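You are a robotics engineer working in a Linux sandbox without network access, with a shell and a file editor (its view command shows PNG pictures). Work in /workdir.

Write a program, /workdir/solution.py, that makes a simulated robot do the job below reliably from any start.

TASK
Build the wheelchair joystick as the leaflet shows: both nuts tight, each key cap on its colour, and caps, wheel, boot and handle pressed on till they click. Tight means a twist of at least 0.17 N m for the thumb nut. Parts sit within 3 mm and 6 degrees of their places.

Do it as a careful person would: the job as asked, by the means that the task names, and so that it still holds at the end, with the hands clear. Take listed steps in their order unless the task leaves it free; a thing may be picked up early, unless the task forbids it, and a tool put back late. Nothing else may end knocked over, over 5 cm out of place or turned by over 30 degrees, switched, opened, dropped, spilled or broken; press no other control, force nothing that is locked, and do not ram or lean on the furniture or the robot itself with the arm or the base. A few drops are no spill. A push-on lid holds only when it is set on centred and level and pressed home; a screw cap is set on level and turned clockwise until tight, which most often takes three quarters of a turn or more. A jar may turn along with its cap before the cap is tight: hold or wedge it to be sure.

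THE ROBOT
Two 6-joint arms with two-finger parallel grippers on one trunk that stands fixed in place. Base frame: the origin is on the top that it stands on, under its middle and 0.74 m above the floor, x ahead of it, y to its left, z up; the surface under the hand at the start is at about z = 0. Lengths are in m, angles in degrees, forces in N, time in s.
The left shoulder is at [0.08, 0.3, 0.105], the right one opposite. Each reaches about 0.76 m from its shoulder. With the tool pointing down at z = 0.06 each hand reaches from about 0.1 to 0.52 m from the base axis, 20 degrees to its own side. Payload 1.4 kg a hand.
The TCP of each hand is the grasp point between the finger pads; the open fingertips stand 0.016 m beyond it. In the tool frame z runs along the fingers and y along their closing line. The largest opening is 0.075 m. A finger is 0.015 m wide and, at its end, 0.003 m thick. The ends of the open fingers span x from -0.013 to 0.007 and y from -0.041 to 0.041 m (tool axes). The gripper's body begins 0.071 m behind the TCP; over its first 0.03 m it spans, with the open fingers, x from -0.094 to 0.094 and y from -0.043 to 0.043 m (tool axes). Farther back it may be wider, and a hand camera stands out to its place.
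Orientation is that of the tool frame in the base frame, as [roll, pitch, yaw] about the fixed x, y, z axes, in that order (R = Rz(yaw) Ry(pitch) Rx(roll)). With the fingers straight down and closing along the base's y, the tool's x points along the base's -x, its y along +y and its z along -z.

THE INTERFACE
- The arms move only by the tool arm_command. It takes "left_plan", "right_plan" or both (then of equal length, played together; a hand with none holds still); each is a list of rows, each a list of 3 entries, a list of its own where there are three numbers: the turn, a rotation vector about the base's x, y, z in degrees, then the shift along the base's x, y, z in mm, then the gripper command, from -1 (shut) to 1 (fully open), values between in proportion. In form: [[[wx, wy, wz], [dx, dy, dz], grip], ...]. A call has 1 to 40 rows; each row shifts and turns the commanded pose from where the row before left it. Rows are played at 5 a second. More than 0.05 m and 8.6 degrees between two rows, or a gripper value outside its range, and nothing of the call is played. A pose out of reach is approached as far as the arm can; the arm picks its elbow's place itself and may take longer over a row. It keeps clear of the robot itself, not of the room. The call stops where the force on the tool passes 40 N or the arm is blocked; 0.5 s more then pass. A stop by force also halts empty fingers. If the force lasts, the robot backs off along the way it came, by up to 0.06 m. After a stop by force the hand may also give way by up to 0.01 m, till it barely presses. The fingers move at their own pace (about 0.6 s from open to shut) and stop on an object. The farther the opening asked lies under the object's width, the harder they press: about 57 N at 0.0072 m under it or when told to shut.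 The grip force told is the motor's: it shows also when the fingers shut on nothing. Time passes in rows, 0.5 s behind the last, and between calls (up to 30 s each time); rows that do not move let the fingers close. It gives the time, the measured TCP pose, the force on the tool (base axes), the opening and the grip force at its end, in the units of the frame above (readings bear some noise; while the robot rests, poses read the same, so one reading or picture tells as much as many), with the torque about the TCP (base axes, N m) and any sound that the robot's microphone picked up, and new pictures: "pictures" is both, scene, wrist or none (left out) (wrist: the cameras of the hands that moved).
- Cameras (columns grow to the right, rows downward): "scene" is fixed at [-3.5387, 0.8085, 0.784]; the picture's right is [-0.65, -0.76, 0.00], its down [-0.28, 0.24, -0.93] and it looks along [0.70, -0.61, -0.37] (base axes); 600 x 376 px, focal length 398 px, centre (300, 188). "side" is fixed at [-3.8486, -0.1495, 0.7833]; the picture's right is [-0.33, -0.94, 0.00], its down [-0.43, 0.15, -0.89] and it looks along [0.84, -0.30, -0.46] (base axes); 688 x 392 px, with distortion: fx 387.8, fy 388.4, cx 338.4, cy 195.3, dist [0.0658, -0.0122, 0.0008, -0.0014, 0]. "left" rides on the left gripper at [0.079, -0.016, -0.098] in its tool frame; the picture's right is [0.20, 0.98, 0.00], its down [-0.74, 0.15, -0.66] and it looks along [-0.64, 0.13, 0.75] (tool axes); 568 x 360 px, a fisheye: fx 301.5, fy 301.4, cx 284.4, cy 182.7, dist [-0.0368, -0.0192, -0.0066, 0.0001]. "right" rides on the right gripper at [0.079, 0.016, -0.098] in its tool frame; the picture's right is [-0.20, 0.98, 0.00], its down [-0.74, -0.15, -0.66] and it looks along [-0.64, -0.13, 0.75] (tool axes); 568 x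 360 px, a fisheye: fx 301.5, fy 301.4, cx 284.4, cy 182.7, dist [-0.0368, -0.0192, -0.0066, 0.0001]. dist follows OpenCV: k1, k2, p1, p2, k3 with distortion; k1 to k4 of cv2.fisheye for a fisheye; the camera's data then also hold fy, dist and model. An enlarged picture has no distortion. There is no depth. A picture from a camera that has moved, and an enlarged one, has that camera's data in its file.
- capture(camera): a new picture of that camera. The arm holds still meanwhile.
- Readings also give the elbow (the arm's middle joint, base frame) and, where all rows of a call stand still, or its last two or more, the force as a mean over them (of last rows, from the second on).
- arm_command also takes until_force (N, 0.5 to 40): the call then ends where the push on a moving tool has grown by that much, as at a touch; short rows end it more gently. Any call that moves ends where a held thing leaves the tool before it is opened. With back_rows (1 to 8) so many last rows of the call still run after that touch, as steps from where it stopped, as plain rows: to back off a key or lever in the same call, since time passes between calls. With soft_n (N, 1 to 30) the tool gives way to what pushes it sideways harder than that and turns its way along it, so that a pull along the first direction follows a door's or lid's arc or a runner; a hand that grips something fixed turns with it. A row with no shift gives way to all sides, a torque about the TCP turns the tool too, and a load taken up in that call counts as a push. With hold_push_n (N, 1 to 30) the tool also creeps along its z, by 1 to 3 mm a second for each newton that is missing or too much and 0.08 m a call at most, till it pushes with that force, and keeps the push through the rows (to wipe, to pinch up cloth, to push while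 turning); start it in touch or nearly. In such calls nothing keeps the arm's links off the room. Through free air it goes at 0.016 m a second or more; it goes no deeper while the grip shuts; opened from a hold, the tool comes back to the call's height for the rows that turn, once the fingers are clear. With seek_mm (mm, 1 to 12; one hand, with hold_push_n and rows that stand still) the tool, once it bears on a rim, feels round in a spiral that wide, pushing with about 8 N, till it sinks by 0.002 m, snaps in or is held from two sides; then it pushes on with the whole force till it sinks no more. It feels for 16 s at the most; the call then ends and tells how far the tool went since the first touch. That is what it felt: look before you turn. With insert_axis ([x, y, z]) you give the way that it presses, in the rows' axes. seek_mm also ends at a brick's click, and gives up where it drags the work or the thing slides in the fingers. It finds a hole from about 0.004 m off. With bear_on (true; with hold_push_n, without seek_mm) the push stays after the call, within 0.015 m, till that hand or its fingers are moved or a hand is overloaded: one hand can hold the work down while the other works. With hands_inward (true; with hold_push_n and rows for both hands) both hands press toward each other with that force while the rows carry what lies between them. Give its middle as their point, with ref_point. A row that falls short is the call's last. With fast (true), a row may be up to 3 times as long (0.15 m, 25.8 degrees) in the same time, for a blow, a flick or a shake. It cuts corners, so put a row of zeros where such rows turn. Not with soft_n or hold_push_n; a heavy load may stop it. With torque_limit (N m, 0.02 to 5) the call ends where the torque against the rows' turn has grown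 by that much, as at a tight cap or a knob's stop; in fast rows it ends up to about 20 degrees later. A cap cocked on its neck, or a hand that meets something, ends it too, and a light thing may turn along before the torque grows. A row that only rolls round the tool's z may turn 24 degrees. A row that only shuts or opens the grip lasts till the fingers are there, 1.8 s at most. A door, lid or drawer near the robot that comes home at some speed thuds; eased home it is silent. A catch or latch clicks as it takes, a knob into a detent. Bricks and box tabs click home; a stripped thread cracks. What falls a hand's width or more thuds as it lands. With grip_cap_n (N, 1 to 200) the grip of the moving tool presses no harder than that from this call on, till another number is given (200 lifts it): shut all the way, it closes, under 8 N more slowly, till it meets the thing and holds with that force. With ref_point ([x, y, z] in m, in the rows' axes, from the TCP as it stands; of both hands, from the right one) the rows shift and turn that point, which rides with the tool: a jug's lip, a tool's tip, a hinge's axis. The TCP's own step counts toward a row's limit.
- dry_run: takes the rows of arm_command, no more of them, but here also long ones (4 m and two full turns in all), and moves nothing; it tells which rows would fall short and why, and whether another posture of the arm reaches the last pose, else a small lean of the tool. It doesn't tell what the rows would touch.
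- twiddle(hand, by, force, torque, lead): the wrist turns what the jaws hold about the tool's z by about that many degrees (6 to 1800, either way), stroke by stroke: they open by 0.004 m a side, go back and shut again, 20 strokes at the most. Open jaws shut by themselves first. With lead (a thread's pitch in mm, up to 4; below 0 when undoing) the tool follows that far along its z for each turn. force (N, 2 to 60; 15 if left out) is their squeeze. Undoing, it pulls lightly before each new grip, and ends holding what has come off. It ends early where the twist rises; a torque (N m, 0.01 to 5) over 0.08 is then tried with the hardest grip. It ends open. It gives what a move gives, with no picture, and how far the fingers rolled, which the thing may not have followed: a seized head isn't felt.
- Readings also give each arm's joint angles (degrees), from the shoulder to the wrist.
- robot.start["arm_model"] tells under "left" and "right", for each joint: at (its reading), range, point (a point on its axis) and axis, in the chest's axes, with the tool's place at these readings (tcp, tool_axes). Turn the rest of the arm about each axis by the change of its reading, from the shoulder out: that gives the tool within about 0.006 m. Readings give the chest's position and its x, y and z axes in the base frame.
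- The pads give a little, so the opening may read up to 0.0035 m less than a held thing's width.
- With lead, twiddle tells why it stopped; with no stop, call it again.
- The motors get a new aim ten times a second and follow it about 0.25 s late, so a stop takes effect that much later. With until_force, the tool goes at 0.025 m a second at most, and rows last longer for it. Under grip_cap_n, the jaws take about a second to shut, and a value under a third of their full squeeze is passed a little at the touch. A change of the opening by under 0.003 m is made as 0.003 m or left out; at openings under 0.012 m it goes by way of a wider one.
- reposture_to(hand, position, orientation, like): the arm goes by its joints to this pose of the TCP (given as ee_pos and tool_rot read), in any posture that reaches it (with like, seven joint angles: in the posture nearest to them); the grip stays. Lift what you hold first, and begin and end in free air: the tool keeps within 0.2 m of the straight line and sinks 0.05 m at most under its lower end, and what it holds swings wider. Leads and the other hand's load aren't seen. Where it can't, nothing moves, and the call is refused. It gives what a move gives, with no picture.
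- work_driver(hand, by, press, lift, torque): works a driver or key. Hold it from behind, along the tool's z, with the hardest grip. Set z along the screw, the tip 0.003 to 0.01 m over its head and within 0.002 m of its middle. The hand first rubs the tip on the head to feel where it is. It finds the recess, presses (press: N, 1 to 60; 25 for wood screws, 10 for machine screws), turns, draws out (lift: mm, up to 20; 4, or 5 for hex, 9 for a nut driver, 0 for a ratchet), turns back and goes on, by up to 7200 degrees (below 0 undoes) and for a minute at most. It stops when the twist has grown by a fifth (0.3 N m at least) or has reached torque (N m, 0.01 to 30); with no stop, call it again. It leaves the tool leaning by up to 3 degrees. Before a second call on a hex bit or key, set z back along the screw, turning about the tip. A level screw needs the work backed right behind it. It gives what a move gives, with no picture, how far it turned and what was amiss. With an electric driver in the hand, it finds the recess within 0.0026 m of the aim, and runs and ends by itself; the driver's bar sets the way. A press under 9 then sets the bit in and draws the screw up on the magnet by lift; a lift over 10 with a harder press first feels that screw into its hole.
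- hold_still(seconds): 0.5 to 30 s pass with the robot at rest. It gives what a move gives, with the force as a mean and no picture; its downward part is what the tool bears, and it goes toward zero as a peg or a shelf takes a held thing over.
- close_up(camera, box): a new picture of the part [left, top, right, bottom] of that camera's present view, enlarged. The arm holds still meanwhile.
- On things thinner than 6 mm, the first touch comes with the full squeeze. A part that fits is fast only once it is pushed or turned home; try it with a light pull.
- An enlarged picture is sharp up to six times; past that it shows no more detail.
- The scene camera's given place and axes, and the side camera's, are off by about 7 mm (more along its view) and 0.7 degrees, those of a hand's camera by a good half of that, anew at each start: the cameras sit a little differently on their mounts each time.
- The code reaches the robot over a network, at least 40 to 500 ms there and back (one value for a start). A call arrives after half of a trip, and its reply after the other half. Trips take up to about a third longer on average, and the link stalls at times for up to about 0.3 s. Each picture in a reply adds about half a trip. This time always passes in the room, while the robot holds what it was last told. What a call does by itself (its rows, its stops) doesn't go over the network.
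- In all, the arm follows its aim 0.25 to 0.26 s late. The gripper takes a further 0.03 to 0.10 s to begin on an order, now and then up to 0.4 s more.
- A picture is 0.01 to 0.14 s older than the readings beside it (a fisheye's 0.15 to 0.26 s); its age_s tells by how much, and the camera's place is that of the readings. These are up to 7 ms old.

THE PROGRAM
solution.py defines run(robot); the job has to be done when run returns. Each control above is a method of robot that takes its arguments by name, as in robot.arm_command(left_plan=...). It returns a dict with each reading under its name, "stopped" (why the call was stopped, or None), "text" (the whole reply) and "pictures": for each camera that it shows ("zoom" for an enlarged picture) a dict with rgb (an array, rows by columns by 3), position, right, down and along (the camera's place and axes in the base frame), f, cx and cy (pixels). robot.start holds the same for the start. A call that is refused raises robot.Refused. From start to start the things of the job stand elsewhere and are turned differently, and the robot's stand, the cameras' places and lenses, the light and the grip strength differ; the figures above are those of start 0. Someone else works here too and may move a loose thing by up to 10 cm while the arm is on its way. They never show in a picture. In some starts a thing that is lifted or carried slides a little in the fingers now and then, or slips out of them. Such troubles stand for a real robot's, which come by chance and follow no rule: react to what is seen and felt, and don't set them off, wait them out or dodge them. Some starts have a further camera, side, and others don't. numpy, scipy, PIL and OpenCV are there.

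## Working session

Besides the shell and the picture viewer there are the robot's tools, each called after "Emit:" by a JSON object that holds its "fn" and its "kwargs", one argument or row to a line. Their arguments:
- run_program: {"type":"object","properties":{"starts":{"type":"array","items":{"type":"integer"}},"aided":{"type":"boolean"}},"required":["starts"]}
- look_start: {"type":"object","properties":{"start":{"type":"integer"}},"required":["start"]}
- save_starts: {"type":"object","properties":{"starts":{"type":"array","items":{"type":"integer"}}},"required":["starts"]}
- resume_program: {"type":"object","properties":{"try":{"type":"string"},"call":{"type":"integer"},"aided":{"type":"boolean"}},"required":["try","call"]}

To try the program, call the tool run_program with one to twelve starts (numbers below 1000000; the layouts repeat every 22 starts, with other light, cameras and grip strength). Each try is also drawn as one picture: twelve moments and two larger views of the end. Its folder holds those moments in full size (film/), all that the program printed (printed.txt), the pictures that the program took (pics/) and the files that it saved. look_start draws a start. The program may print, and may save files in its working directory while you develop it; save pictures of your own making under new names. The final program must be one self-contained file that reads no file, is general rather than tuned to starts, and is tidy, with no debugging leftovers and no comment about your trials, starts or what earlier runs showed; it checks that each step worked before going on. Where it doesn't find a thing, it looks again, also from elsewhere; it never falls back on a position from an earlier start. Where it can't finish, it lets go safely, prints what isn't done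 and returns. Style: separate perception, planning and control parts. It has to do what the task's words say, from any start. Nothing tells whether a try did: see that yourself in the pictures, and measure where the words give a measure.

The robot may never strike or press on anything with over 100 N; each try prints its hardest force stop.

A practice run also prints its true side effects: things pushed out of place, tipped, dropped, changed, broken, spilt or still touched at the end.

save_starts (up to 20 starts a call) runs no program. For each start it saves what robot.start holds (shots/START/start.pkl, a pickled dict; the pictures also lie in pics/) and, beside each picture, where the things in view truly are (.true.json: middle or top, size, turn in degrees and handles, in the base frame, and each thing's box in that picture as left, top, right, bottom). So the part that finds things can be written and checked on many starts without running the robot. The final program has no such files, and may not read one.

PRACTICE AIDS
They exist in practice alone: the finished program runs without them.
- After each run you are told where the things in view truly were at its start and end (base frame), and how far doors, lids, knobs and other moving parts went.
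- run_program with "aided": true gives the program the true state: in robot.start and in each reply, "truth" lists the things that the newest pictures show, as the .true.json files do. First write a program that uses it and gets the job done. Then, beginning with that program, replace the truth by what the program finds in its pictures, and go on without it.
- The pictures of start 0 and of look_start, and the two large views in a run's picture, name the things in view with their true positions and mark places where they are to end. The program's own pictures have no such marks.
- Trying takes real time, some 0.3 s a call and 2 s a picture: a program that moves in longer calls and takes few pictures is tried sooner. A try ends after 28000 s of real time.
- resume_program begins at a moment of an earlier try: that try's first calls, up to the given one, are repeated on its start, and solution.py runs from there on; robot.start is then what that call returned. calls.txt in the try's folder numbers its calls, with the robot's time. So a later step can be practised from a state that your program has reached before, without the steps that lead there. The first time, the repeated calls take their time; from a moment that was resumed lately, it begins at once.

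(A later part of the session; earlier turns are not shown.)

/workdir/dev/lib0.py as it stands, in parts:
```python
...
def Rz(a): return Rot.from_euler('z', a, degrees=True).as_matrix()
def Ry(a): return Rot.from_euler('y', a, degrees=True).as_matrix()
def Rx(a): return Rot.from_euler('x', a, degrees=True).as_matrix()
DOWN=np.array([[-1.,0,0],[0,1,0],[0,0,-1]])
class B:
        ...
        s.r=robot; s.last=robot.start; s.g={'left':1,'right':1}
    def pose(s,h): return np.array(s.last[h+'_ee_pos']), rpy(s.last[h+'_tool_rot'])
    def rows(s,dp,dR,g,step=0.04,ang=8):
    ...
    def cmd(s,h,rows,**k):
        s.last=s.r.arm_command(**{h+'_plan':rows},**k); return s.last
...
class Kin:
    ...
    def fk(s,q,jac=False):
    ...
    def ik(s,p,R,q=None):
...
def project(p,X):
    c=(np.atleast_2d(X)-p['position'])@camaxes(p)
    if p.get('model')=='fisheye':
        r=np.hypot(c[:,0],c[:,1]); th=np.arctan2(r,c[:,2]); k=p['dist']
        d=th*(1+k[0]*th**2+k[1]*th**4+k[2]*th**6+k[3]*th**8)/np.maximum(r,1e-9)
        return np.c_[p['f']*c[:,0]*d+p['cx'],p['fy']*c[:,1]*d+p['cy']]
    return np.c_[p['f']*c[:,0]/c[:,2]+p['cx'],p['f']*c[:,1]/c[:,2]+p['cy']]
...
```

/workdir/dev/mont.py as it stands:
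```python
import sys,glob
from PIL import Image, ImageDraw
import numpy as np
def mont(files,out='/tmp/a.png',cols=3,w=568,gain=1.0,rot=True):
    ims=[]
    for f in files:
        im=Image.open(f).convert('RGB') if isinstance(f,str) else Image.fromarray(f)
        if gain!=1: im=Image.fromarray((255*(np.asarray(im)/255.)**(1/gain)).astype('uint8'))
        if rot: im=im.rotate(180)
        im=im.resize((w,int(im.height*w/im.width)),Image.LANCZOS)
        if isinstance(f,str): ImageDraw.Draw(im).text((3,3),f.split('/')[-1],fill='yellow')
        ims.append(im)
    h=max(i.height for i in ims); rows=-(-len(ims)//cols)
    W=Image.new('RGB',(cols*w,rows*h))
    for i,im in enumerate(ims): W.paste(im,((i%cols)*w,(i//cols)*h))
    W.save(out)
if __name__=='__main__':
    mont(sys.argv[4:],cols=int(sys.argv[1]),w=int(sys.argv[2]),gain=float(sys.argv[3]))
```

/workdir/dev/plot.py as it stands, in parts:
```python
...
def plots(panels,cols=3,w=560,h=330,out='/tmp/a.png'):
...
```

View /tmp/a.png

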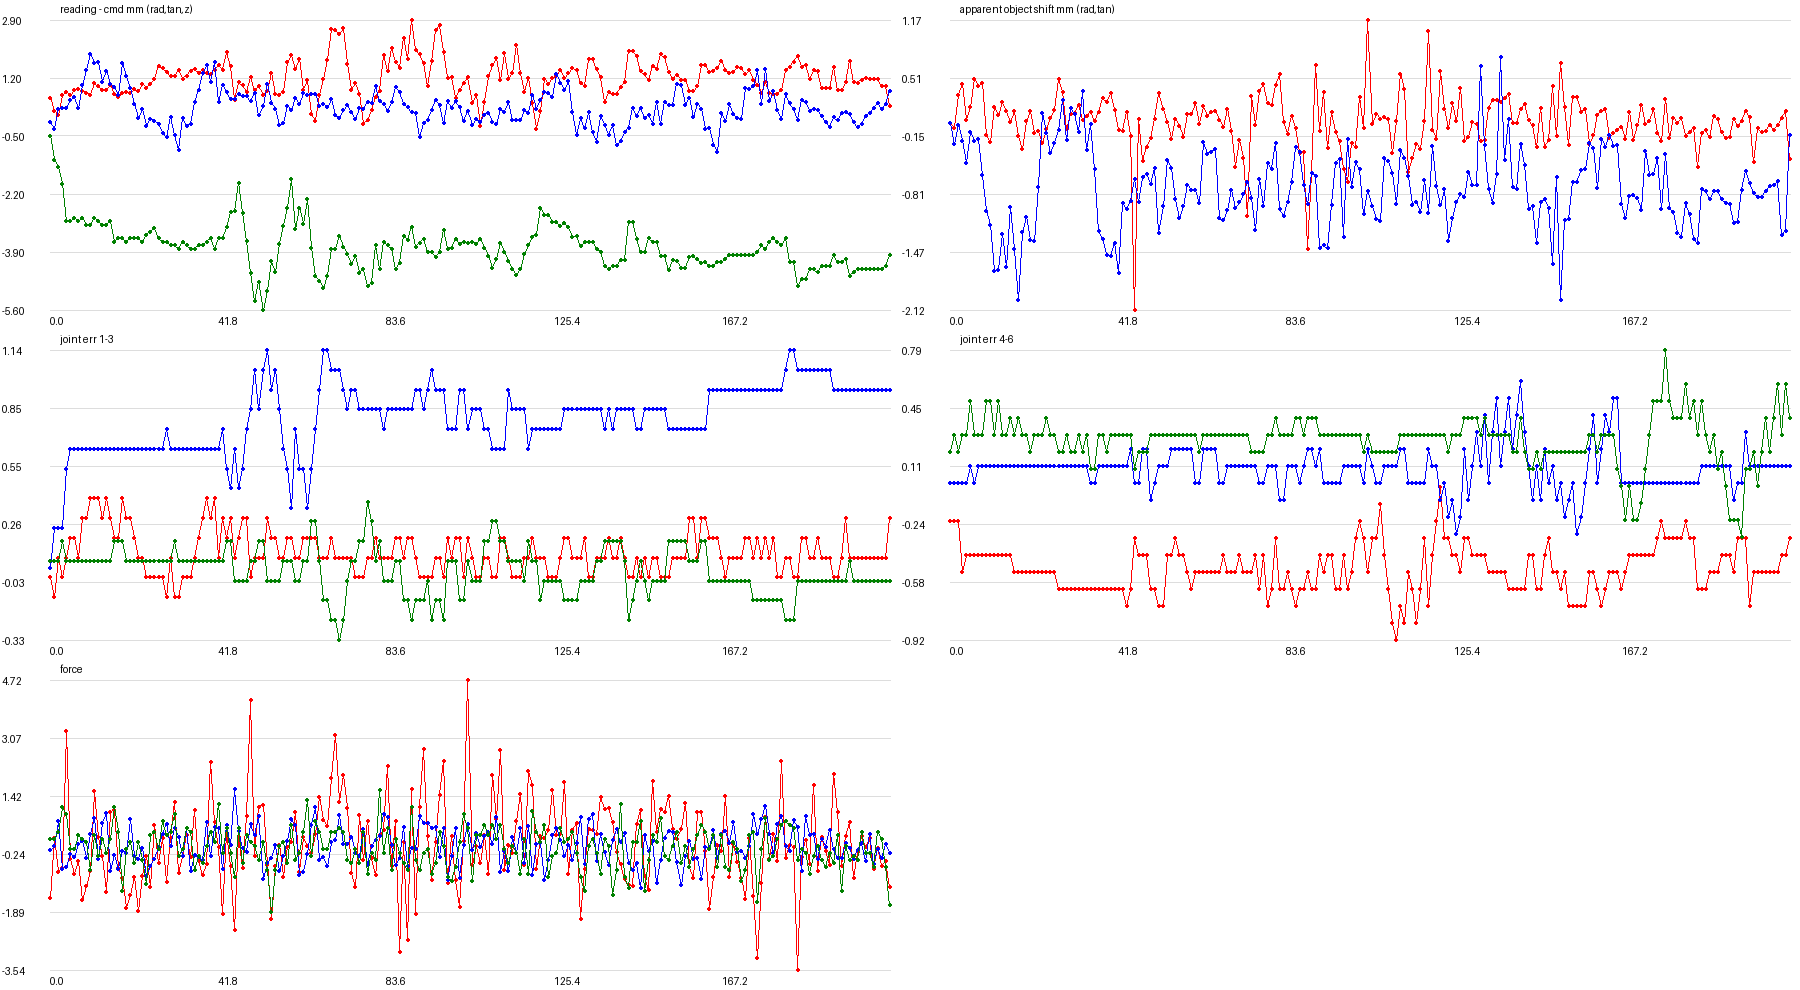

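```bash
cd /workdir
cat >> dev/lib0.py <<'E'
class C(B):
    def __init__(s,robot):
        B.__init__(s,robot); st=robot.start
        s.K={h:Kin(st['arm_model'][h],np.array(st['chest position'])) for h in ('left','right')}
        s.c={h:s.pose(h) for h in s.K}
    def jmove(s,h,p,R,zmin=0.125,**k):
        K=s.K[h]; q0=K.ik(*s.c[h],np.radians(np.array(s.last[h+'_joint angles'])[Kin.IDX]))[0]; q1,ok=K.ik(p,R)
        if not ok: return None
        n=int(np.abs(q1-q0).max()/np.radians(5))+2
        P=[K.fk(q0+(q1-q0)*t) for t in np.linspace(0,1,n)]
        P=[s.c[h]]+[(np.r_[a[:2],max(a[2],zmin)],R_) for a,R_ in P]+[(p,R)]
        rows=[]
        for (a,Ra),(c_,Rc) in zip(P,P[1:]): rows+=s.rows(c_-a,Rc@Ra.T,s.g[h],0.025)
        rows+=s.rows(np.zeros(3),np.eye(3),s.g[h])*2
        while len(rows)>40: s.cmd(h,rows[:40]); rows=rows[40:]
        s.c[h]=(p,R); return s.cmd(h,rows,**k)
    def grip(s,h,g): s.g[h]=g; return s.cmd(h,s.rows(np.zeros(3),np.eye(3),g)*3)
def pol(h,az,r,z,yaw=0,tilt=0,side=0):
    s=1 if h=='right' else -1
    return np.array([0.06,-0.3*s,z])+Rz(az*s)@[r,0,0], Rz(az*s)@Ry(-tilt)@Rx(side)@Rz(yaw)@DOWN
E
cat > solution.py <<'E'
exec(open('/workdir/dev/lib0.py').read())
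def run(robot):
    b=C(robot); st=robot.start; T={}
    for o in st['truth']: T.setdefault(o['name'],o)
    log=[('start',st)]; h='right'
    def zoom(tag,pic,pts,m=20,cam='right'):
        uv=project(pic,pts); lo=np.clip(uv.min(0)-m,0,[560,350]); hi=np.clip(uv.max(0)+m,10,[568,360])
        log.append((tag,robot.close_up(camera=cam,box=[int(lo[0]),int(lo[1]),int(hi[0]),int(hi[1])]),b.last))
    def raw(tag):
        r=robot.capture(camera=h); log.append((tag,r,b.last)); return r['pictures'][h]
    b.jmove('left',*pol('left',0,0.16,0.15))
    b.jmove(h,*pol(h,-30,0.3,0.12))
    for g in (1,0.3,-0.4,-1):
        b.grip(h,g); pic=raw('fing'); p,R=b.pose(h); w=b.last[h+'_width']
        for s in (-1,1): zoom('fing',pic,[p+R@[0,s*w/2,0.0]],50)
    b.grip(h,1)
    def box(o): return np.array([o['centre']+Rz(o['yaw'])@(np.array(o['size'])*[i,j,k]/2) for i in(-1,1) for j in(-1,1) for k in(-1,1)])
    def view(name,az,z,tilt,back,n=1):
        o=T[name]; c=np.array(o['centre']); R=Rz(az)@Ry(-tilt)@DOWN
        p=np.r_[c[:2],z]-Rz(az)@[back,0,0]
        if b.jmove(h,p,R) is None: print('no',name,az); return
        pic=raw(name); B_=box(o)
        if n==1: zoom(name,pic,B_,14)
        else:
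            for s in (-1,1): zoom(name,pic,(B_-c)*0.6+c+Rz(o['yaw'])@[s*0.04,0,0],14)
    for az,z,tilt,back in [(-80,0.12,0,-0.03),(-42,0.12,0,-0.04),(0,0.10,0,-0.02),(48,0.085,0,-0.02),(48,0.1,35,0.06),(95,0.1,0,-0.01),(138,0.12,0,-0.04)]: view('joystick case',az,z,tilt,back,2)
    for az,z,tilt,back in [(-77,0.06,0,0),(13,0.06,0,0),(103,0.06,0,0)]: view('circuit board',az,z,tilt,back)
    for az,z,tilt,back in [(75,0.09,25,0.05),(40,0.09,10,0.06),(110,0.1,10,0.06),(76,0.12,20,0.0)]: view('joystick cover',az,z,tilt,back,2)
    for az,z,tilt,back in [(60,0.09,25,0.09),(90,0.125,0,0.03)]: view('stick unit',az,z,tilt,back)
    for nm in ('speed wheel','thumb nut'): view(nm,20,0.125,25,0.06)
    for az,z,tilt,back in [(0,0.06,0,0.0),(-20,0.07,35,0.04)]: view('rubber boot',az,z,tilt,back)
    for az,z,tilt,back in [(26,0.07,20,0.03),(60,0.07,10,0.06),(10,0.125,20,0.0)]: view('stick handle',az,z,tilt,back)
    view('key cap',0,0.05,25,0.03)
    b.jmove(h,*pol(h,60,0.2,0.2,0,48))
    for yaw in (-100,-30,60):
        b.jmove('left',*pol('left',65,0.2,0.14,yaw)); pic=raw('left')
        p,R=b.pose('left'); zoom('left',pic,[p+R@[0,0,0.03],p+R@[0,0,-0.2]],14);  zoom('left',pic,[p+R@[0,0,0.03],p+R@[0,0,-0.09]],14)
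    pickle.dump(log,open('log.pkl','wb'))
E
```

```text
(no output)
```

Emit:
{"fn": "run_program", "kwargs": {
  "starts": [0],
  "aided": true
}}

```text
start 0: the program ran to its end; ended at 168 s after 116 calls; force stops 0; side effects: none; picture: runs/007_start0/film.png
truly, at the start (base frame, m): joystick case middle [0.325, -0.176, 0.028], turned -42.0 degrees; stick unit middle [0.326, 0.008, 0.043], turned -148.0 degrees; circuit board middle [0.197, -0.264, 0.01], turned -77.0 degrees; joystick cover middle [0.17, 0.143, 0.01], turned 47.0 degrees; thumb nut middle [0.382, -0.024, 0.007], turned 34.0 degrees; key cap middle [0.542, -0.228, 0.006], turned -103.0 degrees; key cap middle [0.278, -0.427, 0.006], turned 45.0 degrees; key cap middle [0.234, -0.186, 0.006], turned -28.0 degrees; speed wheel middle [0.341, -0.057, 0.008], turned -101.0 degrees; rubber boot middle [0.424, -0.304, 0.013], turned 68.0 degrees; stick handle middle [0.522, -0.163, 0.014], turned -64.0 degrees; calculator middle [0.24, 0.382, 0.01], turned -53.0 degrees; joystick leaflet middle [0.555, 0.013, 0.133], turned -47.0 degrees
truly, at the end (base frame, m): joystick case middle [0.325, -0.176, 0.028], turned -42.0 degrees; stick unit middle [0.326, 0.008, 0.043], turned -148.0 degrees; circuit board middle [0.197, -0.264, 0.01], turned -77.0 degrees; joystick cover middle [0.17, 0.143, 0.01], turned 47.0 degrees; thumb nut middle [0.382, -0.024, 0.007], turned 34.0 degrees; key cap middle [0.542, -0.228, 0.006], turned -103.0 degrees; key cap middle [0.234, -0.186, 0.006], turned -28.0 degrees; speed wheel middle [0.341, -0.057, 0.008], turned -101.0 degrees; rubber boot middle [0.424, -0.304, 0.013], turned 68.0 degrees; stick handle middle [0.522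, -0.163, 0.014], turned -64.0 degrees; calculator middle [0.24, 0.382, 0.01], turned -53.0 degrees; joystick leaflet middle [0.555, 0.013, 0.133], turned -47.0 degrees
```

```bash
cd /workdir; python3 - <<'E'
import pickle,glob
exec(open('dev/mont.py').read().split('if __name__')[0])
log=pickle.load(open(glob.glob('runs/007*')[0]+'/log.pkl','rb'))
print([(i,l[0],list(l[1]['pictures'])[0][0]) for i,l in enumerate(log) if i and 'zoom' not in l[1]['pictures']]); print(log[1][1].keys(), log[2][1].keys())
Z=lambda t:[l[1]['pictures']['zoom']['rgb'] for l in log[1:] if l[0]==t and 'zoom' in l[1]['pictures']]
mont(Z('left')+[Z('fing')[i] for i in (0,1,6)],cols=3,w=500,gain=2.0)
E
```

```text
[(1, 'fing', 'r'), (4, 'fing', 'r'), (7, 'fing', 'r'), (10, 'fing', 'r'), (13, 'joystick case', 'r'), (16, 'joystick case', 'r'), (19, 'joystick case', 'r'), (22, 'joystick case', 'r'), (25, 'joystick case', 'r'), (28, 'joystick case', 'r'), (31, 'joystick case', 'r'), (34, 'circuit board', 'r'), (36, 'circuit board', 'r'), (38, 'circuit board', 'r'), (40, 'joystick cover', 'r'), (43, 'joystick cover', 'r'), (46, 'joystick cover', 'r'), (49, 'joystick cover', 'r'), (52, 'stick unit', 'r'), (54, 'stick unit', 'r'), (56, 'speed wheel', 'r'), (58, 'thumb nut', 'r'), (60, 'rubber boot', 'r'), (62, 'rubber boot', 'r'), (64, 'stick handle', 'r'), (66, 'stick handle', 'r'), (68, 'stick handle', 'r'), (70, 'key cap', 'r'), (72, 'left', 'r'), (75, 'left', 'r'), (78, 'left', 'r')]
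dict_keys(['stopped', 'text', 'taken', 'truth', 'pictures']) dict_keys(['stopped', 'text', '5.04 times; it has an f, cx and cy of its own', 'truth', 'pictures'])
```

View /tmp/a.png

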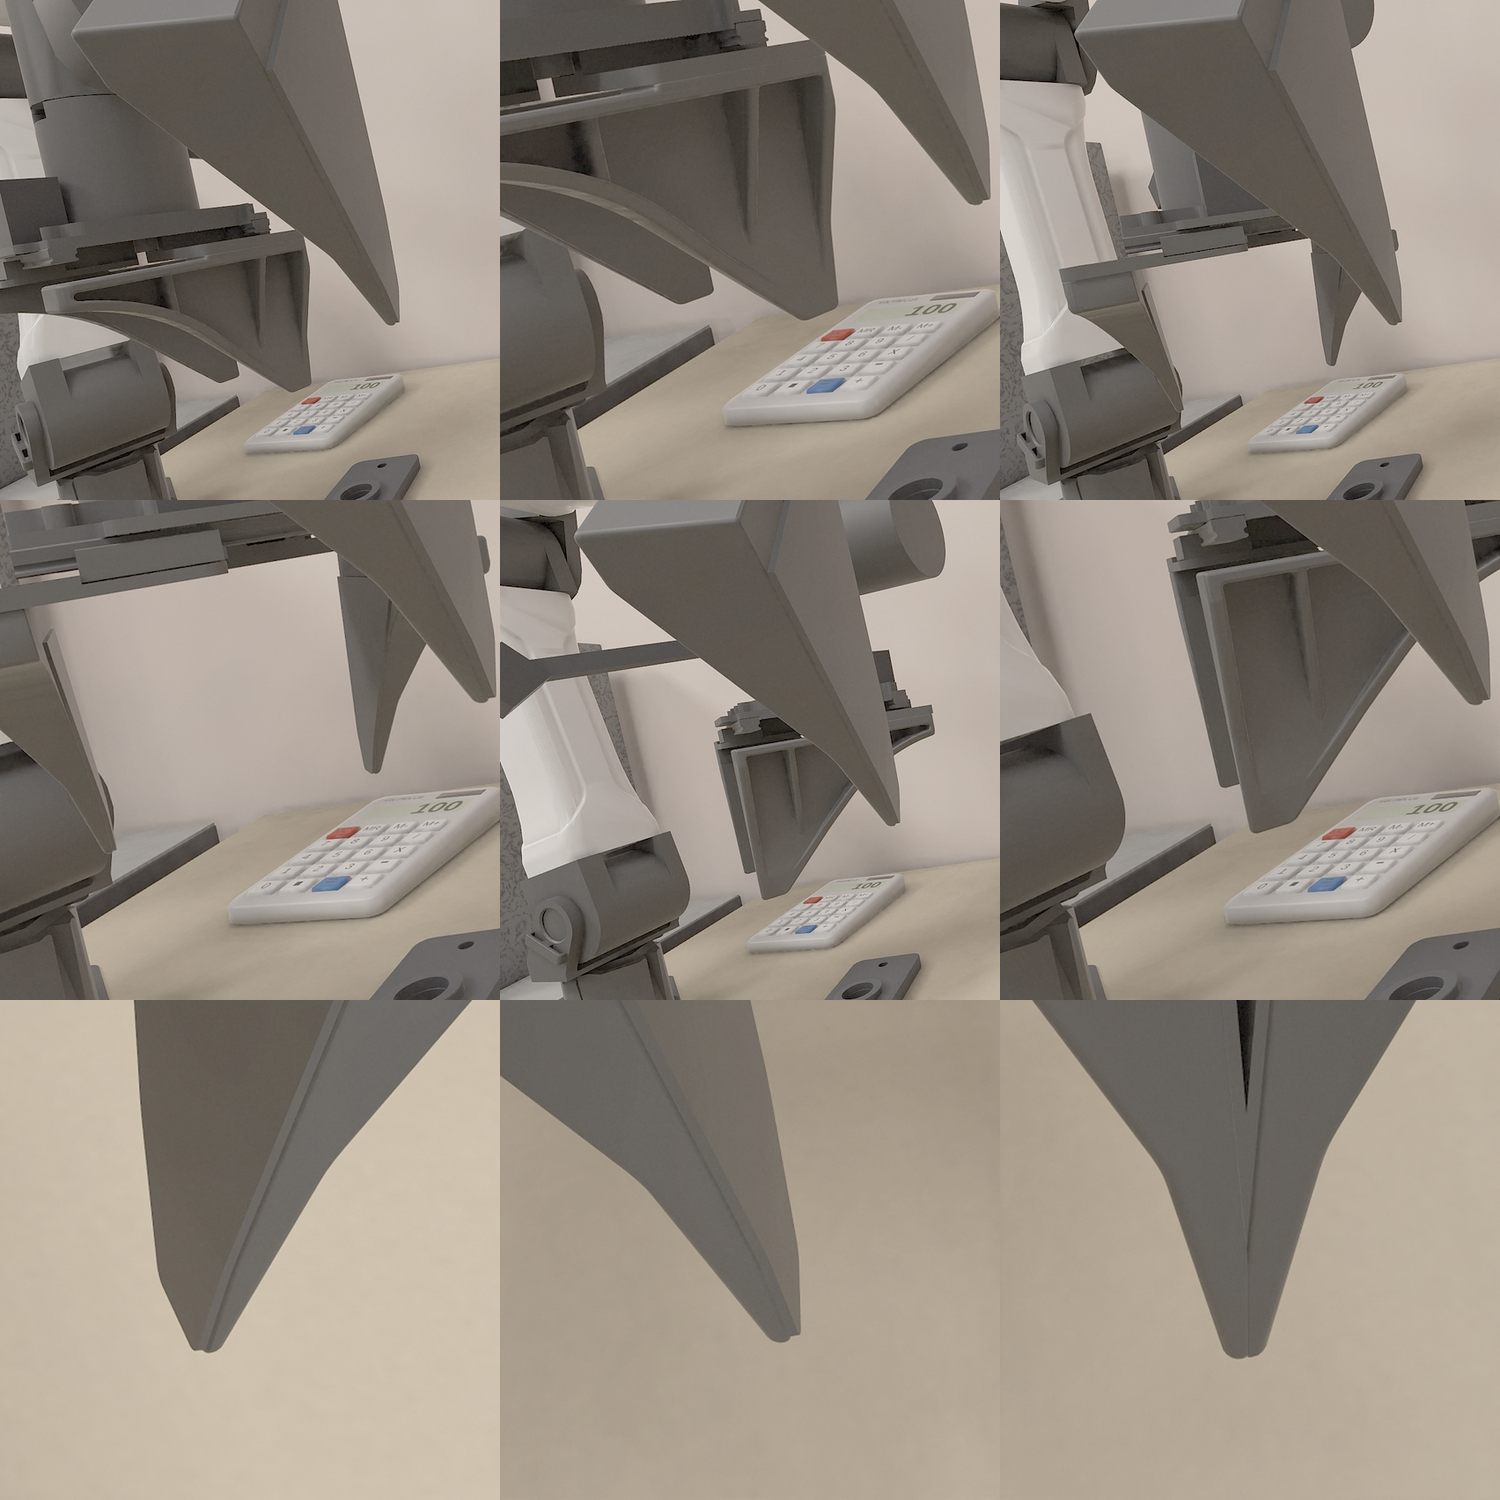

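```bash
cd /workdir; mkdir -p src; cat > src/a_geometry.py <<'E'
"""Builds the wheelchair joystick with two arms and their hand cameras.

The file has five parts: geometry, part models, perception, planning and control; the job itself comes last.
Poses are 4 x 4 matrices and lengths are in metres; only the part drawings are in millimetres.
"""
import itertools

import cv2
import numpy as np
from scipy import sparse
from scipy.ndimage import gaussian_filter1d
from scipy.spatial import ConvexHull
from scipy.spatial.transform import Rotation

MM = 0.001
DEG = np.pi / 180


class Setback(Exception):
    """A step did not work; the caller may look again and retry."""


# ======================================================================================================================
# Geometry
# ======================================================================================================================

def pose(position=(0, 0, 0), rotation=None):
    result = np.eye(4)
    result[:3, 3] = position
    if rotation is not None:
        result[:3, :3] = rotation
    return result


def turn(vector):
    return cv2.Rodrigues(np.asarray(vector, float))[0]


def turn_vector(rotation):
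    return Rotation.from_matrix(rotation[:3, :3]).as_rotvec()


def shift(x=0.0, y=0.0, z=0.0):
    return pose((x, y, z))


def about(axis, degrees):
    return pose(rotation=turn(np.eye(3)["xyz".index(axis)] * degrees * DEG))


def flat_pose(x, y, yaw=0.0, z=0.0):
    return shift(x, y, z) @ about("z", yaw)


def inverse(frame):
    return pose(-frame[:3, 3] @ frame[:3, :3], frame[:3, :3].T)


def apply(frame, points):
    return np.asarray(points) @ frame[:3, :3].T + frame[:3, 3]


def nudge(frame, step):
    """The frame turned by step[:3] about its own origin and shifted by step[3:], both in the outer axes."""
    return pose(frame[:3, 3] + step[3:], turn(step[:3]) @ frame[:3, :3])


def step_between(start, end):
    return np.r_[turn_vector(end[:3, :3] @ start[:3, :3].T), end[:3, 3] - start[:3, 3]]


def distance(one, other):
    return float(np.linalg.norm(one[:2, 3] - other[:2, 3]))


def yaw_of(frame):
    return np.arctan2(frame[1, 0], frame[0, 0]) / DEG


def tilt_of(frame):
    return np.arccos(np.clip(frame[2, 2], -1, 1)) / DEG


def wrap(degrees, period=360):
    return (degrees + period / 2) % period - period / 2


def unit(vectors):
    return vectors / np.maximum(np.linalg.norm(vectors, axis=-1, keepdims=True), 1e-12)


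def square_up(matrix):
    u, _, v = np.linalg.svd(matrix)
    return u @ v


def cross_matrices(vectors):
    return np.cross(np.eye(3), vectors[..., None, :])


class Piece:
    """A convex piece of a thing, drawn in millimetres. Its outline is looked for in pictures if it is traced."""

    def __init__(self, points, colour, traced=True):
        self.points = np.asarray(points, float) * MM
        self.colour, self.traced = colour, traced
        hull = ConvexHull(self.points)
        self.planes, face = np.unique(hull.equations.round(7), axis=0, return_inverse=True)
        edges = [(*np.delete(corners, k), face[i], face[j])
                 for i, (corners, neighbours) in enumerate(zip(hull.simplices, hull.neighbors))
                 for k, j in enumerate(neighbours) if i < j and face[i] != face[j]]
        self.edges = np.array(edges)
        self.centre = (self.points.min(0) + self.points.max(0)) / 2
        self.radius = np.linalg.norm(self.points - self.centre, axis=1).max()

    def outline(self, eye):
        """The two ends of every edge on the outline as seen from the eye."""
        facing = self.planes[:, :3] @ eye + self.planes[:, 3] > 0
        edges = self.edges[facing[self.edges[:, 2]] != facing[self.edges[:, 3]]]
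        return self.points[edges[:, 0]], self.points[edges[:, 1]]

    def hit(self, eye, rays):
        """How far each unit ray from the eye goes till it meets the piece; infinite where it misses."""
        depth = np.full(len(rays), np.inf)
        offset = self.centre - eye
        near = np.flatnonzero(offset @ offset - (rays @ offset) ** 2 < self.radius ** 2)
        if len(near):
            slope = rays[near] @ self.planes[:, :3].T
            reach = -(self.planes[:, :3] @ eye + self.planes[:, 3]) / np.where(slope == 0, 1e-12, slope)
            enter = np.where(slope < 0, reach, -np.inf).max(1)
            leave = np.where(slope >= 0, reach, np.inf).min(1)
            depth[near] = np.where((enter < leave) & (enter > 0), enter, np.inf)
        return depth

    def gap(self, points):
        """A lower bound on each point's distance from the piece; negative inside."""
        return (points @ self.planes[:, :3].T + self.planes[:, 3]).max(1)


def lathe(profile, x=0.0, y=0.0, sides=32):
    """The corners of a round body, from (radius, height) pairs."""
    angles = np.arange(sides) * 2 * np.pi / sides
    return [(x + r * np.cos(a), y + r * np.sin(a), z) for r, z in profile for a in angles]


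def slab(length, width, corner, levels, x=0.0, y=0.0):
    """The corners of a box with rounded upright edges, from (inset, height) pairs."""
    points = []
    for (inset, z), quarter in itertools.product(levels, range(4)):
        sx, sy = [(1, 1), (-1, 1), (-1, -1), (1, -1)][quarter]
        radius = max(corner - inset, 0.0)
        for a in (quarter + np.linspace(0, 1, 6 if corner > 2 else 3)) * np.pi / 2:
            points.append((x + sx * (length / 2 - inset - radius) + radius * np.cos(a),
                           y + sy * (width / 2 - inset - radius) + radius * np.sin(a), z))
    return points


def block(length, width, bottom, top, x=0.0, y=0.0):
    return [(x + i * length / 2, y + j * width / 2, z) for i in (-1, 1) for j in (-1, 1) for z in (bottom, top)]


E
cat > src/c_pictures.py <<'E'
# ======================================================================================================================
# Perception: pictures, and fitting a model's outline to them
# ======================================================================================================================

OPPONENT = np.array([[1, 1, 1], [4.5, -4.5, 0], [-2.25, -2.25, 4.5]], np.float32) / 3


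class Picture:
    """A hand camera's picture. Its camera pose is the best known one; 'told' is the one from the motors."""

    def __init__(self, data):
        self.rgb = data["rgb"]
        self.size = np.array(self.rgb.shape[1::-1])
        self.focal = np.array([data["f"], data.get("fy", data["f"])])
        self.middle = np.array([data["cx"], data["cy"]]) - 0.5
        self.fisheye = np.r_[data["dist"][::-1], 1] if data.get("model") == "fisheye" else None
        self.told = pose(data["position"], square_up(np.array([data["right"], data["down"], data["along"]]).T))
        self.camera = self.told
        self.table_colour = None
        self._colours = None

    @property
    def colours(self):
        """Brightness, redness and blueness relative to the table top."""
        if self._colours is None:
            self._colours = (self.rgb / self.table_colour).astype(np.float32) @ OPPONENT.T
        return self._colours

    def pixels(self, points):
        local = apply(inverse(self.camera), np.atleast_2d(points))
        off = np.maximum(np.hypot(local[:, 0], local[:, 1]), 1e-12)
        angle = np.minimum(np.arctan2(off, local[:, 2]), 1.35)
        radius = np.tan(angle) if self.fisheye is None else angle * np.polyval(self.fisheye, angle ** 2)
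        return local[:, :2] * (radius / off)[:, None] * self.focal + self.middle

    def local_rays(self, pixels):
        flat = (np.atleast_2d(pixels) - self.middle) / self.focal
        radius = np.maximum(np.hypot(flat[:, 0], flat[:, 1]), 1e-12)
        angle = np.arctan(radius)
        if self.fisheye is not None:
            for _ in range(8):
                angle = np.minimum(radius / np.polyval(self.fisheye, angle ** 2), 1.35)
        return np.c_[flat * (np.sin(angle) / radius)[:, None], np.cos(angle)]

    def rays(self, pixels):
        return self.local_rays(pixels) @ self.camera[:3, :3].T

    def on_level(self, pixels, height):
        """Where the pixels' rays meet a level plane."""
        rays = self.rays(pixels)
        return self.camera[:3, 3] + rays * (height - self.camera[2, 3]) / np.minimum(rays[:, 2:], -1e-3)

    def inside(self, pixels, margin=2.0):
        result = np.all((pixels > margin) & (pixels < self.size - 1 - margin), axis=1)
        if self.fisheye is not None:
            result &= np.linalg.norm((pixels - self.middle) / self.focal, axis=1) < 0.9
        return result

    def sample(self, pixels):
        grid = np.asarray(pixels, np.float32).reshape(len(pixels), -1, 2)
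        values = cv2.remap(self.colours, grid, None, cv2.INTER_LINEAR, borderMode=cv2.BORDER_REPLICATE)
        return values.reshape(*np.shape(pixels)[:-1], 3)

    def scale_at(self, point):
        """Pixels per metre at a point."""
        return self.focal[0] / np.linalg.norm(point - self.camera[:3, 3])


def first_hits(scene, eye, rays):
    """For each ray: the distance, the colour and the identity of the first piece that it meets, or of the table."""
    depth = np.full(len(rays), np.inf)
    colour = np.tile(TABLE, (len(rays), 1))
    identity = np.zeros(len(rays), np.int64)
    for pieces, frame in scene:
        local_eye, local_rays = apply(inverse(frame), eye), rays @ frame[:3, :3]
        for piece in pieces:
            reach = piece.hit(local_eye, local_rays)
            nearer = reach < depth
            depth[nearer], colour[nearer], identity[nearer] = reach[nearer], piece.colour, id(piece)
    return depth, colour, identity


def visible_outline(picture, pieces, frame, others, spacing=4.0):
    """Outline points that can be seen: place, direction, outward picture normal and expected colour step."""
    eye = picture.camera[:3, 3]
    rows = []
    for piece in (piece for piece in pieces if piece.traced):
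        starts, ends = (apply(frame, corners) for corners in piece.outline(apply(inverse(frame), eye)))
        lengths = np.linalg.norm(picture.pixels(ends) - picture.pixels(starts), axis=1)
        bounds = np.cumsum(np.minimum(lengths, 2000))
        marks = np.arange(spacing / 2, bounds[-1] if len(bounds) else 0, spacing)
        if len(marks):
            edge = np.searchsorted(bounds, marks)
            share = (bounds[edge] - marks) / np.minimum(lengths, 2000)[edge]
            rows.append((starts[edge] + share[:, None] * (ends - starts)[edge], unit(ends - starts)[edge],
                         np.tile(apply(frame, piece.centre), (len(marks), 1)),
                         np.tile(piece.colour, (len(marks), 1))))
    if not rows:
        return (np.zeros((0, 3)),) * 4
    points, directions, centres, own = (np.concatenate(column) for column in zip(*rows))
    keep = picture.inside(picture.pixels(points), 4)
    points, directions, centres, own = points[keep], directions[keep], centres[keep], own[keep]
    outward = unit(np.cross(directions, points - eye))
    outward *= np.sign(np.sum(outward * (points - centres), axis=1))[:, None]
    reach = np.linalg.norm(points - eye, axis=1)
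    margin = np.maximum(1.5 * reach / picture.focal[0], 0.5 * MM)[:, None]
    scene = [(pieces, frame)] + list(others)
    depth_in, colour_in, _ = first_hits(scene, eye, unit(points - outward * margin - eye))
    depth_out, colour_out, _ = first_hits(scene, eye, unit(points + outward * margin - eye))
    step = (colour_out - own) @ OPPONENT.T
    seen = (np.abs(colour_in - own).sum(1) < 0.2) & (np.linalg.norm(step, axis=1) > 0.17)
    seen &= (depth_in > reach - 8 * MM) & (depth_out > reach - 2.5 * margin[:, 0])
    return points[seen], directions[seen], outward[seen], step[seen]


def find_edges(picture, points, directions, outward, steps, search):
    """Looks across the outline for the expected colour step. Gives the edge's rays and which were found."""
    pixels = picture.pixels(points)
    along = unit(picture.pixels(points + directions * 1e-4) - pixels)
    normal = along[:, ::-1] * (1, -1)
    normal *= np.sign(np.sum(normal * (picture.pixels(points + outward * 1e-4) - pixels), axis=1))[:, None]
    span = max(search * picture.scale_at(points.mean(0)), 2.5)
    pitch = max(0.5, span / 30)
    offsets = np.arange(-span - 3, span + 3 + pitch, pitch)
    lines = pixels[:, None] + normal[:, None] * offsets[:, None]
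    colours = sum(picture.sample(lines + along[:, None] * side) for side in (-1.3, 0, 1.3)) / 3
    profile = np.einsum("nkc,nc->nk", colours, steps / np.sum(steps ** 2, axis=1, keepdims=True))
    blur = max(0.9, 0.13 * MM * picture.scale_at(points.mean(0)), pitch) / pitch
    slope = gaussian_filter1d(profile, blur, axis=1, order=1, mode="nearest") * blur * 2.5
    peaks = (slope[:, 1:-1] >= slope[:, :-2]) & (slope[:, 1:-1] > slope[:, 2:]) & (np.abs(offsets[1:-1]) <= span)
    merit = np.where(peaks, np.minimum(slope[:, 1:-1], 0.6) * (1 - 0.5 * (offsets[1:-1] / span) ** 2), 0)
    best, rows = merit.argmax(1) + 1, np.arange(len(points))
    before, top, after = slope[rows, best - 1], slope[rows, best], slope[rows, best + 1]
    offset = offsets[best] + pitch * np.clip((after - before) / np.maximum(4 * top - 2 * before - 2 * after, 1e-9),
                                             -0.5, 0.5)
    return picture.rays(pixels + normal * offset[:, None]), merit.max(1) > 0.11


class Fit:
    """A fitted pose, the share of its visible outline that lies on edges, and what the edges tell of the pose."""

    def __init__(self, frame, support, length, information):
        self.pose, self.support, self.length, self.information = frame, support, length, information

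    def good(self, support=0.6, length=15 * MM):
        return self.support >= support and self.length >= length


def fit_outline(pictures, pieces, prior, spread, others=(), searches=(4 * MM, 2 * MM, 1 * MM, 0.6 * MM), axes=None):
    """Moves a model from its prior pose till its outline lies on the pictures' edges.

    spread holds the prior's deviations: three turns in degrees and three shifts in millimetres, along axes.
    """
    basis = np.kron(np.eye(2), np.eye(3) if axes is None else axes[:3, :3])
    stiffness = basis @ np.diag((np.array(spread, float) * np.repeat([DEG, MM], 3)) ** -2) @ basis.T
    frame, fit = prior, Fit(prior, 0.0, 0.0, np.zeros((6, 6)))
    for search in searches:
        rows, expected = [], 0.0
        for picture in pictures:
            points, directions, outward, steps = visible_outline(picture, pieces, frame, others)
            if len(points) >= 4:
                rays, found = find_edges(picture, points, directions, outward, steps, search)
                eye = picture.camera[:3, 3]
                pixel = np.linalg.norm(points - eye, axis=1) / picture.focal[0]
                expected += 4 * pixel.sum()
                rows.append(np.c_[apply(inverse(frame), points), unit(np.cross(directions, rays)),
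                                  np.tile(eye, (len(points), 1)), pixel][found])
        if sum(map(len, rows)) < 4:
            return Fit(frame, 0.0, 0.0, np.zeros((6, 6)))
        local, normals, eyes, pixel = np.split(np.concatenate(rows), [3, 6, 9], axis=1)
        pixel = pixel[:, 0]
        noise = 0.08 * MM + 0.3 * pixel
        for width in (1.0, 0.6, 0.35, 0.25, 0.2):
            points = apply(frame, local)
            errors = np.sum((points - eyes) * normals, axis=1)
            slopes = np.c_[np.cross(points - frame[:3, 3], normals), normals]
            share = 1 / (1 + (errors / np.maximum(search * width, 1.3 * noise)) ** 2) ** 2
            weights = share * np.minimum(4 * pixel / (4 * MM), 0.5) / noise ** 2
            information = slopes.T @ (slopes * weights[:, None])
            pull = slopes.T @ (weights * errors) + stiffness @ step_between(prior, frame)
            frame = nudge(frame, -np.linalg.solve(information + stiffness, pull))
        length = 4 * pixel[np.abs(errors) < 0.25 * MM + 0.7 * pixel].sum()
        fit = Fit(frame, length / expected, length, information)
    return fit


E
cat > dev/col.py <<'E'
exec(open('/workdir/dev/lib0.py').read())
log=pickle.load(open('runs/007_start0/log.pkl','rb'))
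np.set_printoptions(precision=2,suppress=True,linewidth=180)
for i,l in enumerate(log[1:],1):
    p=list(l[1]['pictures'].values())[0]
    if i in (1,2,13,14,34,35,40,41,56,57,60,61,70,71): print(i,l[0],np.median(p['rgb'][:170,150:420].reshape(-1,3),0),p['f'],p['cx'],p['cy'],p['position'])
E
python3 dev/col.py; python3 - <<'E'
import pickle,glob
exec(open('dev/mont.py').read().split('if __name__')[0])
log=pickle.load(open(glob.glob('runs/007*')[0]+'/log.pkl','rb'))
mont([log[i][1]['pictures']['zoom']['rgb'] for i in (26,27,41,42,53,57,59,63,65,67,69,71)],cols=4,w=440,gain=1.6)
E
```

```text
1 fing [149. 130. 105.] 301.5 284.4 182.7 [ 0.26 -0.4   0.22]
2 fing [165. 147. 119.] 1521.0 737.2 265.2 [ 0.26 -0.4   0.22]
13 joystick case [77. 67. 54.] 301.5 284.4 182.7 [ 0.33 -0.13  0.22]
14 joystick case [43. 39. 35.] 626.1 470.9 636.2 [ 0.33 -0.13  0.22]
34 circuit board [112.  97.  79.] 301.5 284.4 182.7 [ 0.19 -0.18  0.16]
35 circuit board [115. 100.  81.] 1056.7 299.7 559.5 [ 0.19 -0.18  0.16]
40 joystick cover [112.  98.  82.] 301.5 284.4 182.7 [ 0.11 -0.01  0.15]
41 joystick cover [116. 102.  82.] 973.8 154.8 733.9 [ 0.11 -0.01  0.15]
56 speed wheel [106.  93.  76.] 301.5 284.4 182.7 [ 0.17 -0.1   0.18]
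57 speed wheel [111.  97.  78.] 2118.9 282.8 1106.9 [ 0.17 -0.1   0.18]
60 rubber boot [100.  87.  69.] 301.5 284.4 182.7 [ 0.34 -0.29  0.16]
61 rubber boot [95. 83. 67.] 1259.2 266.9 583.5 [ 0.34 -0.29  0.16]
70 key cap [112.  96.  76.] 301.5 284.4 182.7 [ 0.4  -0.21  0.11]
71 key cap [112.  97.  76.] 2118.9 283.3 756.8 [ 0.4  -0.21  0.11]
```

View /tmp/a.png

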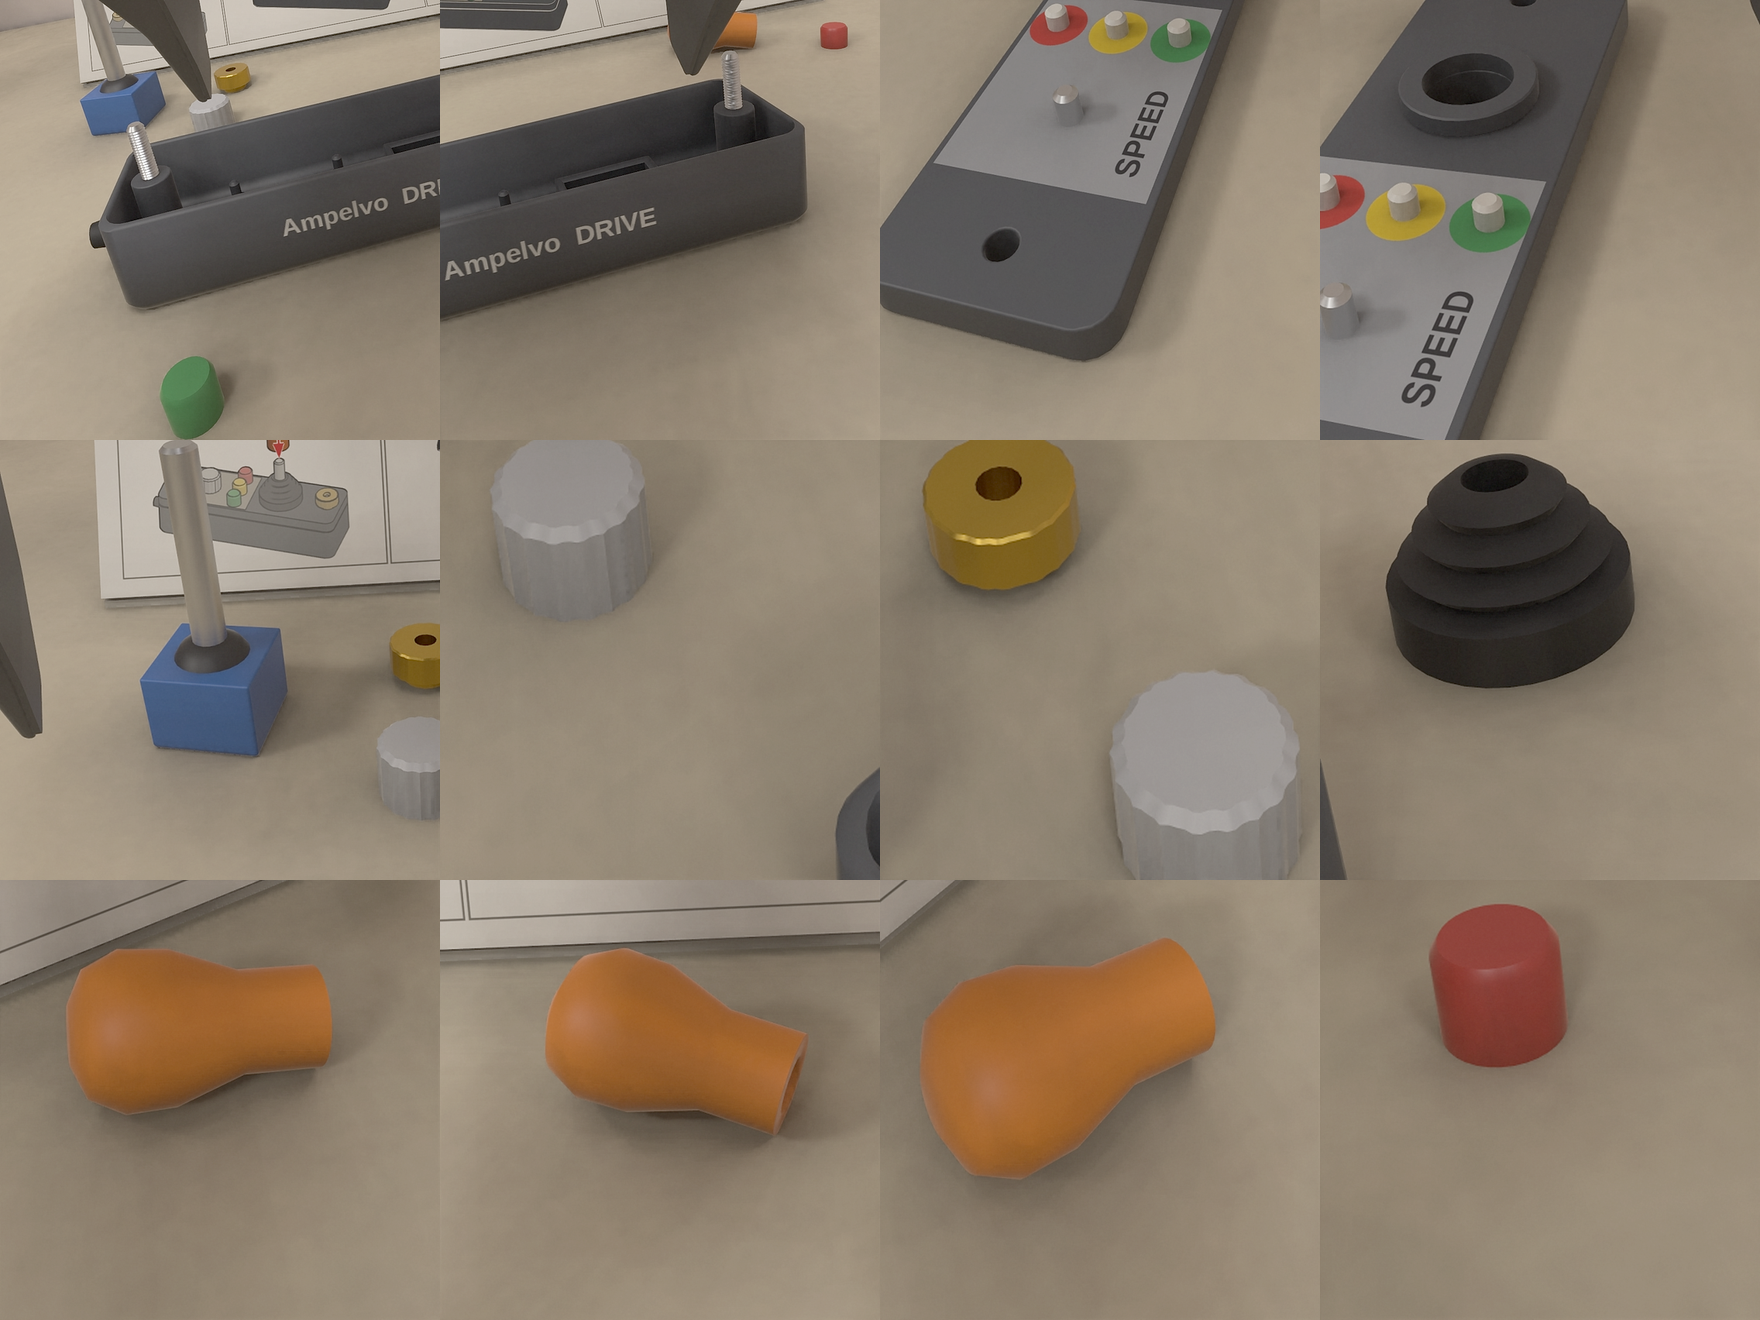

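```bash
cd /workdir; cat > dev/env.py <<'E'
import os
os.environ['OMP_NUM_THREADS']=os.environ['OPENBLAS_NUM_THREADS']='1'
import glob,pickle,sys,time,json
for _f in sorted(glob.glob('/workdir/src/*.py')): exec(compile(open(_f).read(),_f,'exec'))
exec(open('/workdir/dev/mont.py').read().split('if __name__')[0]); exec(open('/workdir/dev/plot.py').read())
np.set_printoptions(precision=2,suppress=True,linewidth=200)
def toolpose(r,h): return pose(r[h+'_ee_pos'],Rotation.from_euler('xyz',r[h+'_tool_rot'],degrees=True).as_matrix())
def rectify(pic,frame,xr,yr,ppm=6,grid=10,gain=1.8):
    xs=np.arange(xr[0],xr[1],1/ppm); ys=np.arange(yr[1],yr[0],-1/ppm); X,Y=np.meshgrid(xs,ys)
    uv=pic.pixels(apply(frame,np.c_[X.ravel(),Y.ravel(),0*X.ravel()]*MM)).reshape(*X.shape,2).astype('float32')
    im=cv2.remap(pic.rgb,uv,None,cv2.INTER_CUBIC); im=(255*(im/255.)**(1/gain)).astype('uint8'); o=im.copy()
    for x in np.arange(np.ceil(xr[0]/grid)*grid,xr[1],grid):
        u=int(round((x-xr[0])*ppm)); cv2.line(o,(u,0),(u,9999),(0,255,255),1); cv2.putText(im,f'{x:.0f}',(u+1,10),0,0.33,(255,255,0))
    for y in np.arange(np.ceil(yr[0]/grid)*grid,yr[1],grid):
        u=int(round((yr[1]-y)*ppm)); cv2.line(o,(0,u),(9999,u),(0,255,255),1); cv2.putText(im,f'{y:.0f}',(0,u-1),0,0.33,(255,255,0))
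    return cv2.addWeighted(im,0.75,o,0.25,0)
def overlay(pic,scene,gain=1.6,up=1,all_=False):
    im=(255*(pic.rgb/255.)**(1/gain)).astype('uint8'); im=cv2.resize(im,None,fx=up,fy=up,interpolation=cv2.INTER_CUBIC)
    for k,(pieces,fr) in enumerate(scene):
        if all_:
            for pc in pieces:
                a,b=pc.outline(apply(inverse(fr),pic.camera[:3,3]))
                for p,q in zip(a,b):
                    uv=(pic.pixels(apply(fr,np.linspace(p,q,6)))+.5)*up-.5; cv2.polylines(im,[np.int32(np.clip(uv,-3e3,3e3)*16)],False,(255,0,255),1,cv2.LINE_AA,4)
        else:
            P=visible_outline(pic,pieces,fr,scene[:k]+scene[k+1:])[0]
            if len(P):
                for u in (pic.pixels(P)+.5)*up-.5: cv2.circle(im,tuple(np.int32(u*16)),12,[(255,0,255),(0,255,255),(255,255,0),(0,255,0)][k%4],-1,cv2.LINE_AA,4)
    return im
E
python3 - <<'E'
exec(open('dev/env.py').read())
log=pickle.load(open('runs/007_start0/log.pkl','rb'))
ims=[]
for i,y in ((73,0.04),(79,-0.04)):
    p=Picture(log[i][1]['pictures']['zoom']); T=toolpose(log[i][2],'left')
    e=apply(inverse(T),p.camera[:3,3]); print(e)
    F=T@shift(y=0.04*np.sign(e[1]))@pose(rotation=np.array([[1,0,0],[0,0,-1],[0,1,0]]).T@np.eye(3))
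    F=T@shift(y=0.04*np.sign(e[1]))@pose(rotation=np.array([[1,0,0],[0,0,-1],[0,1,0]]).T)
    ims.append(rectify(p,F,(-120,110),(-30,150),3.5,10,2.2))
mont(ims,cols=2,w=805,rot=False)
E
```

```text
[-0.15  0.32 -0.07]
[ 0.03 -0.35 -0.07]
```

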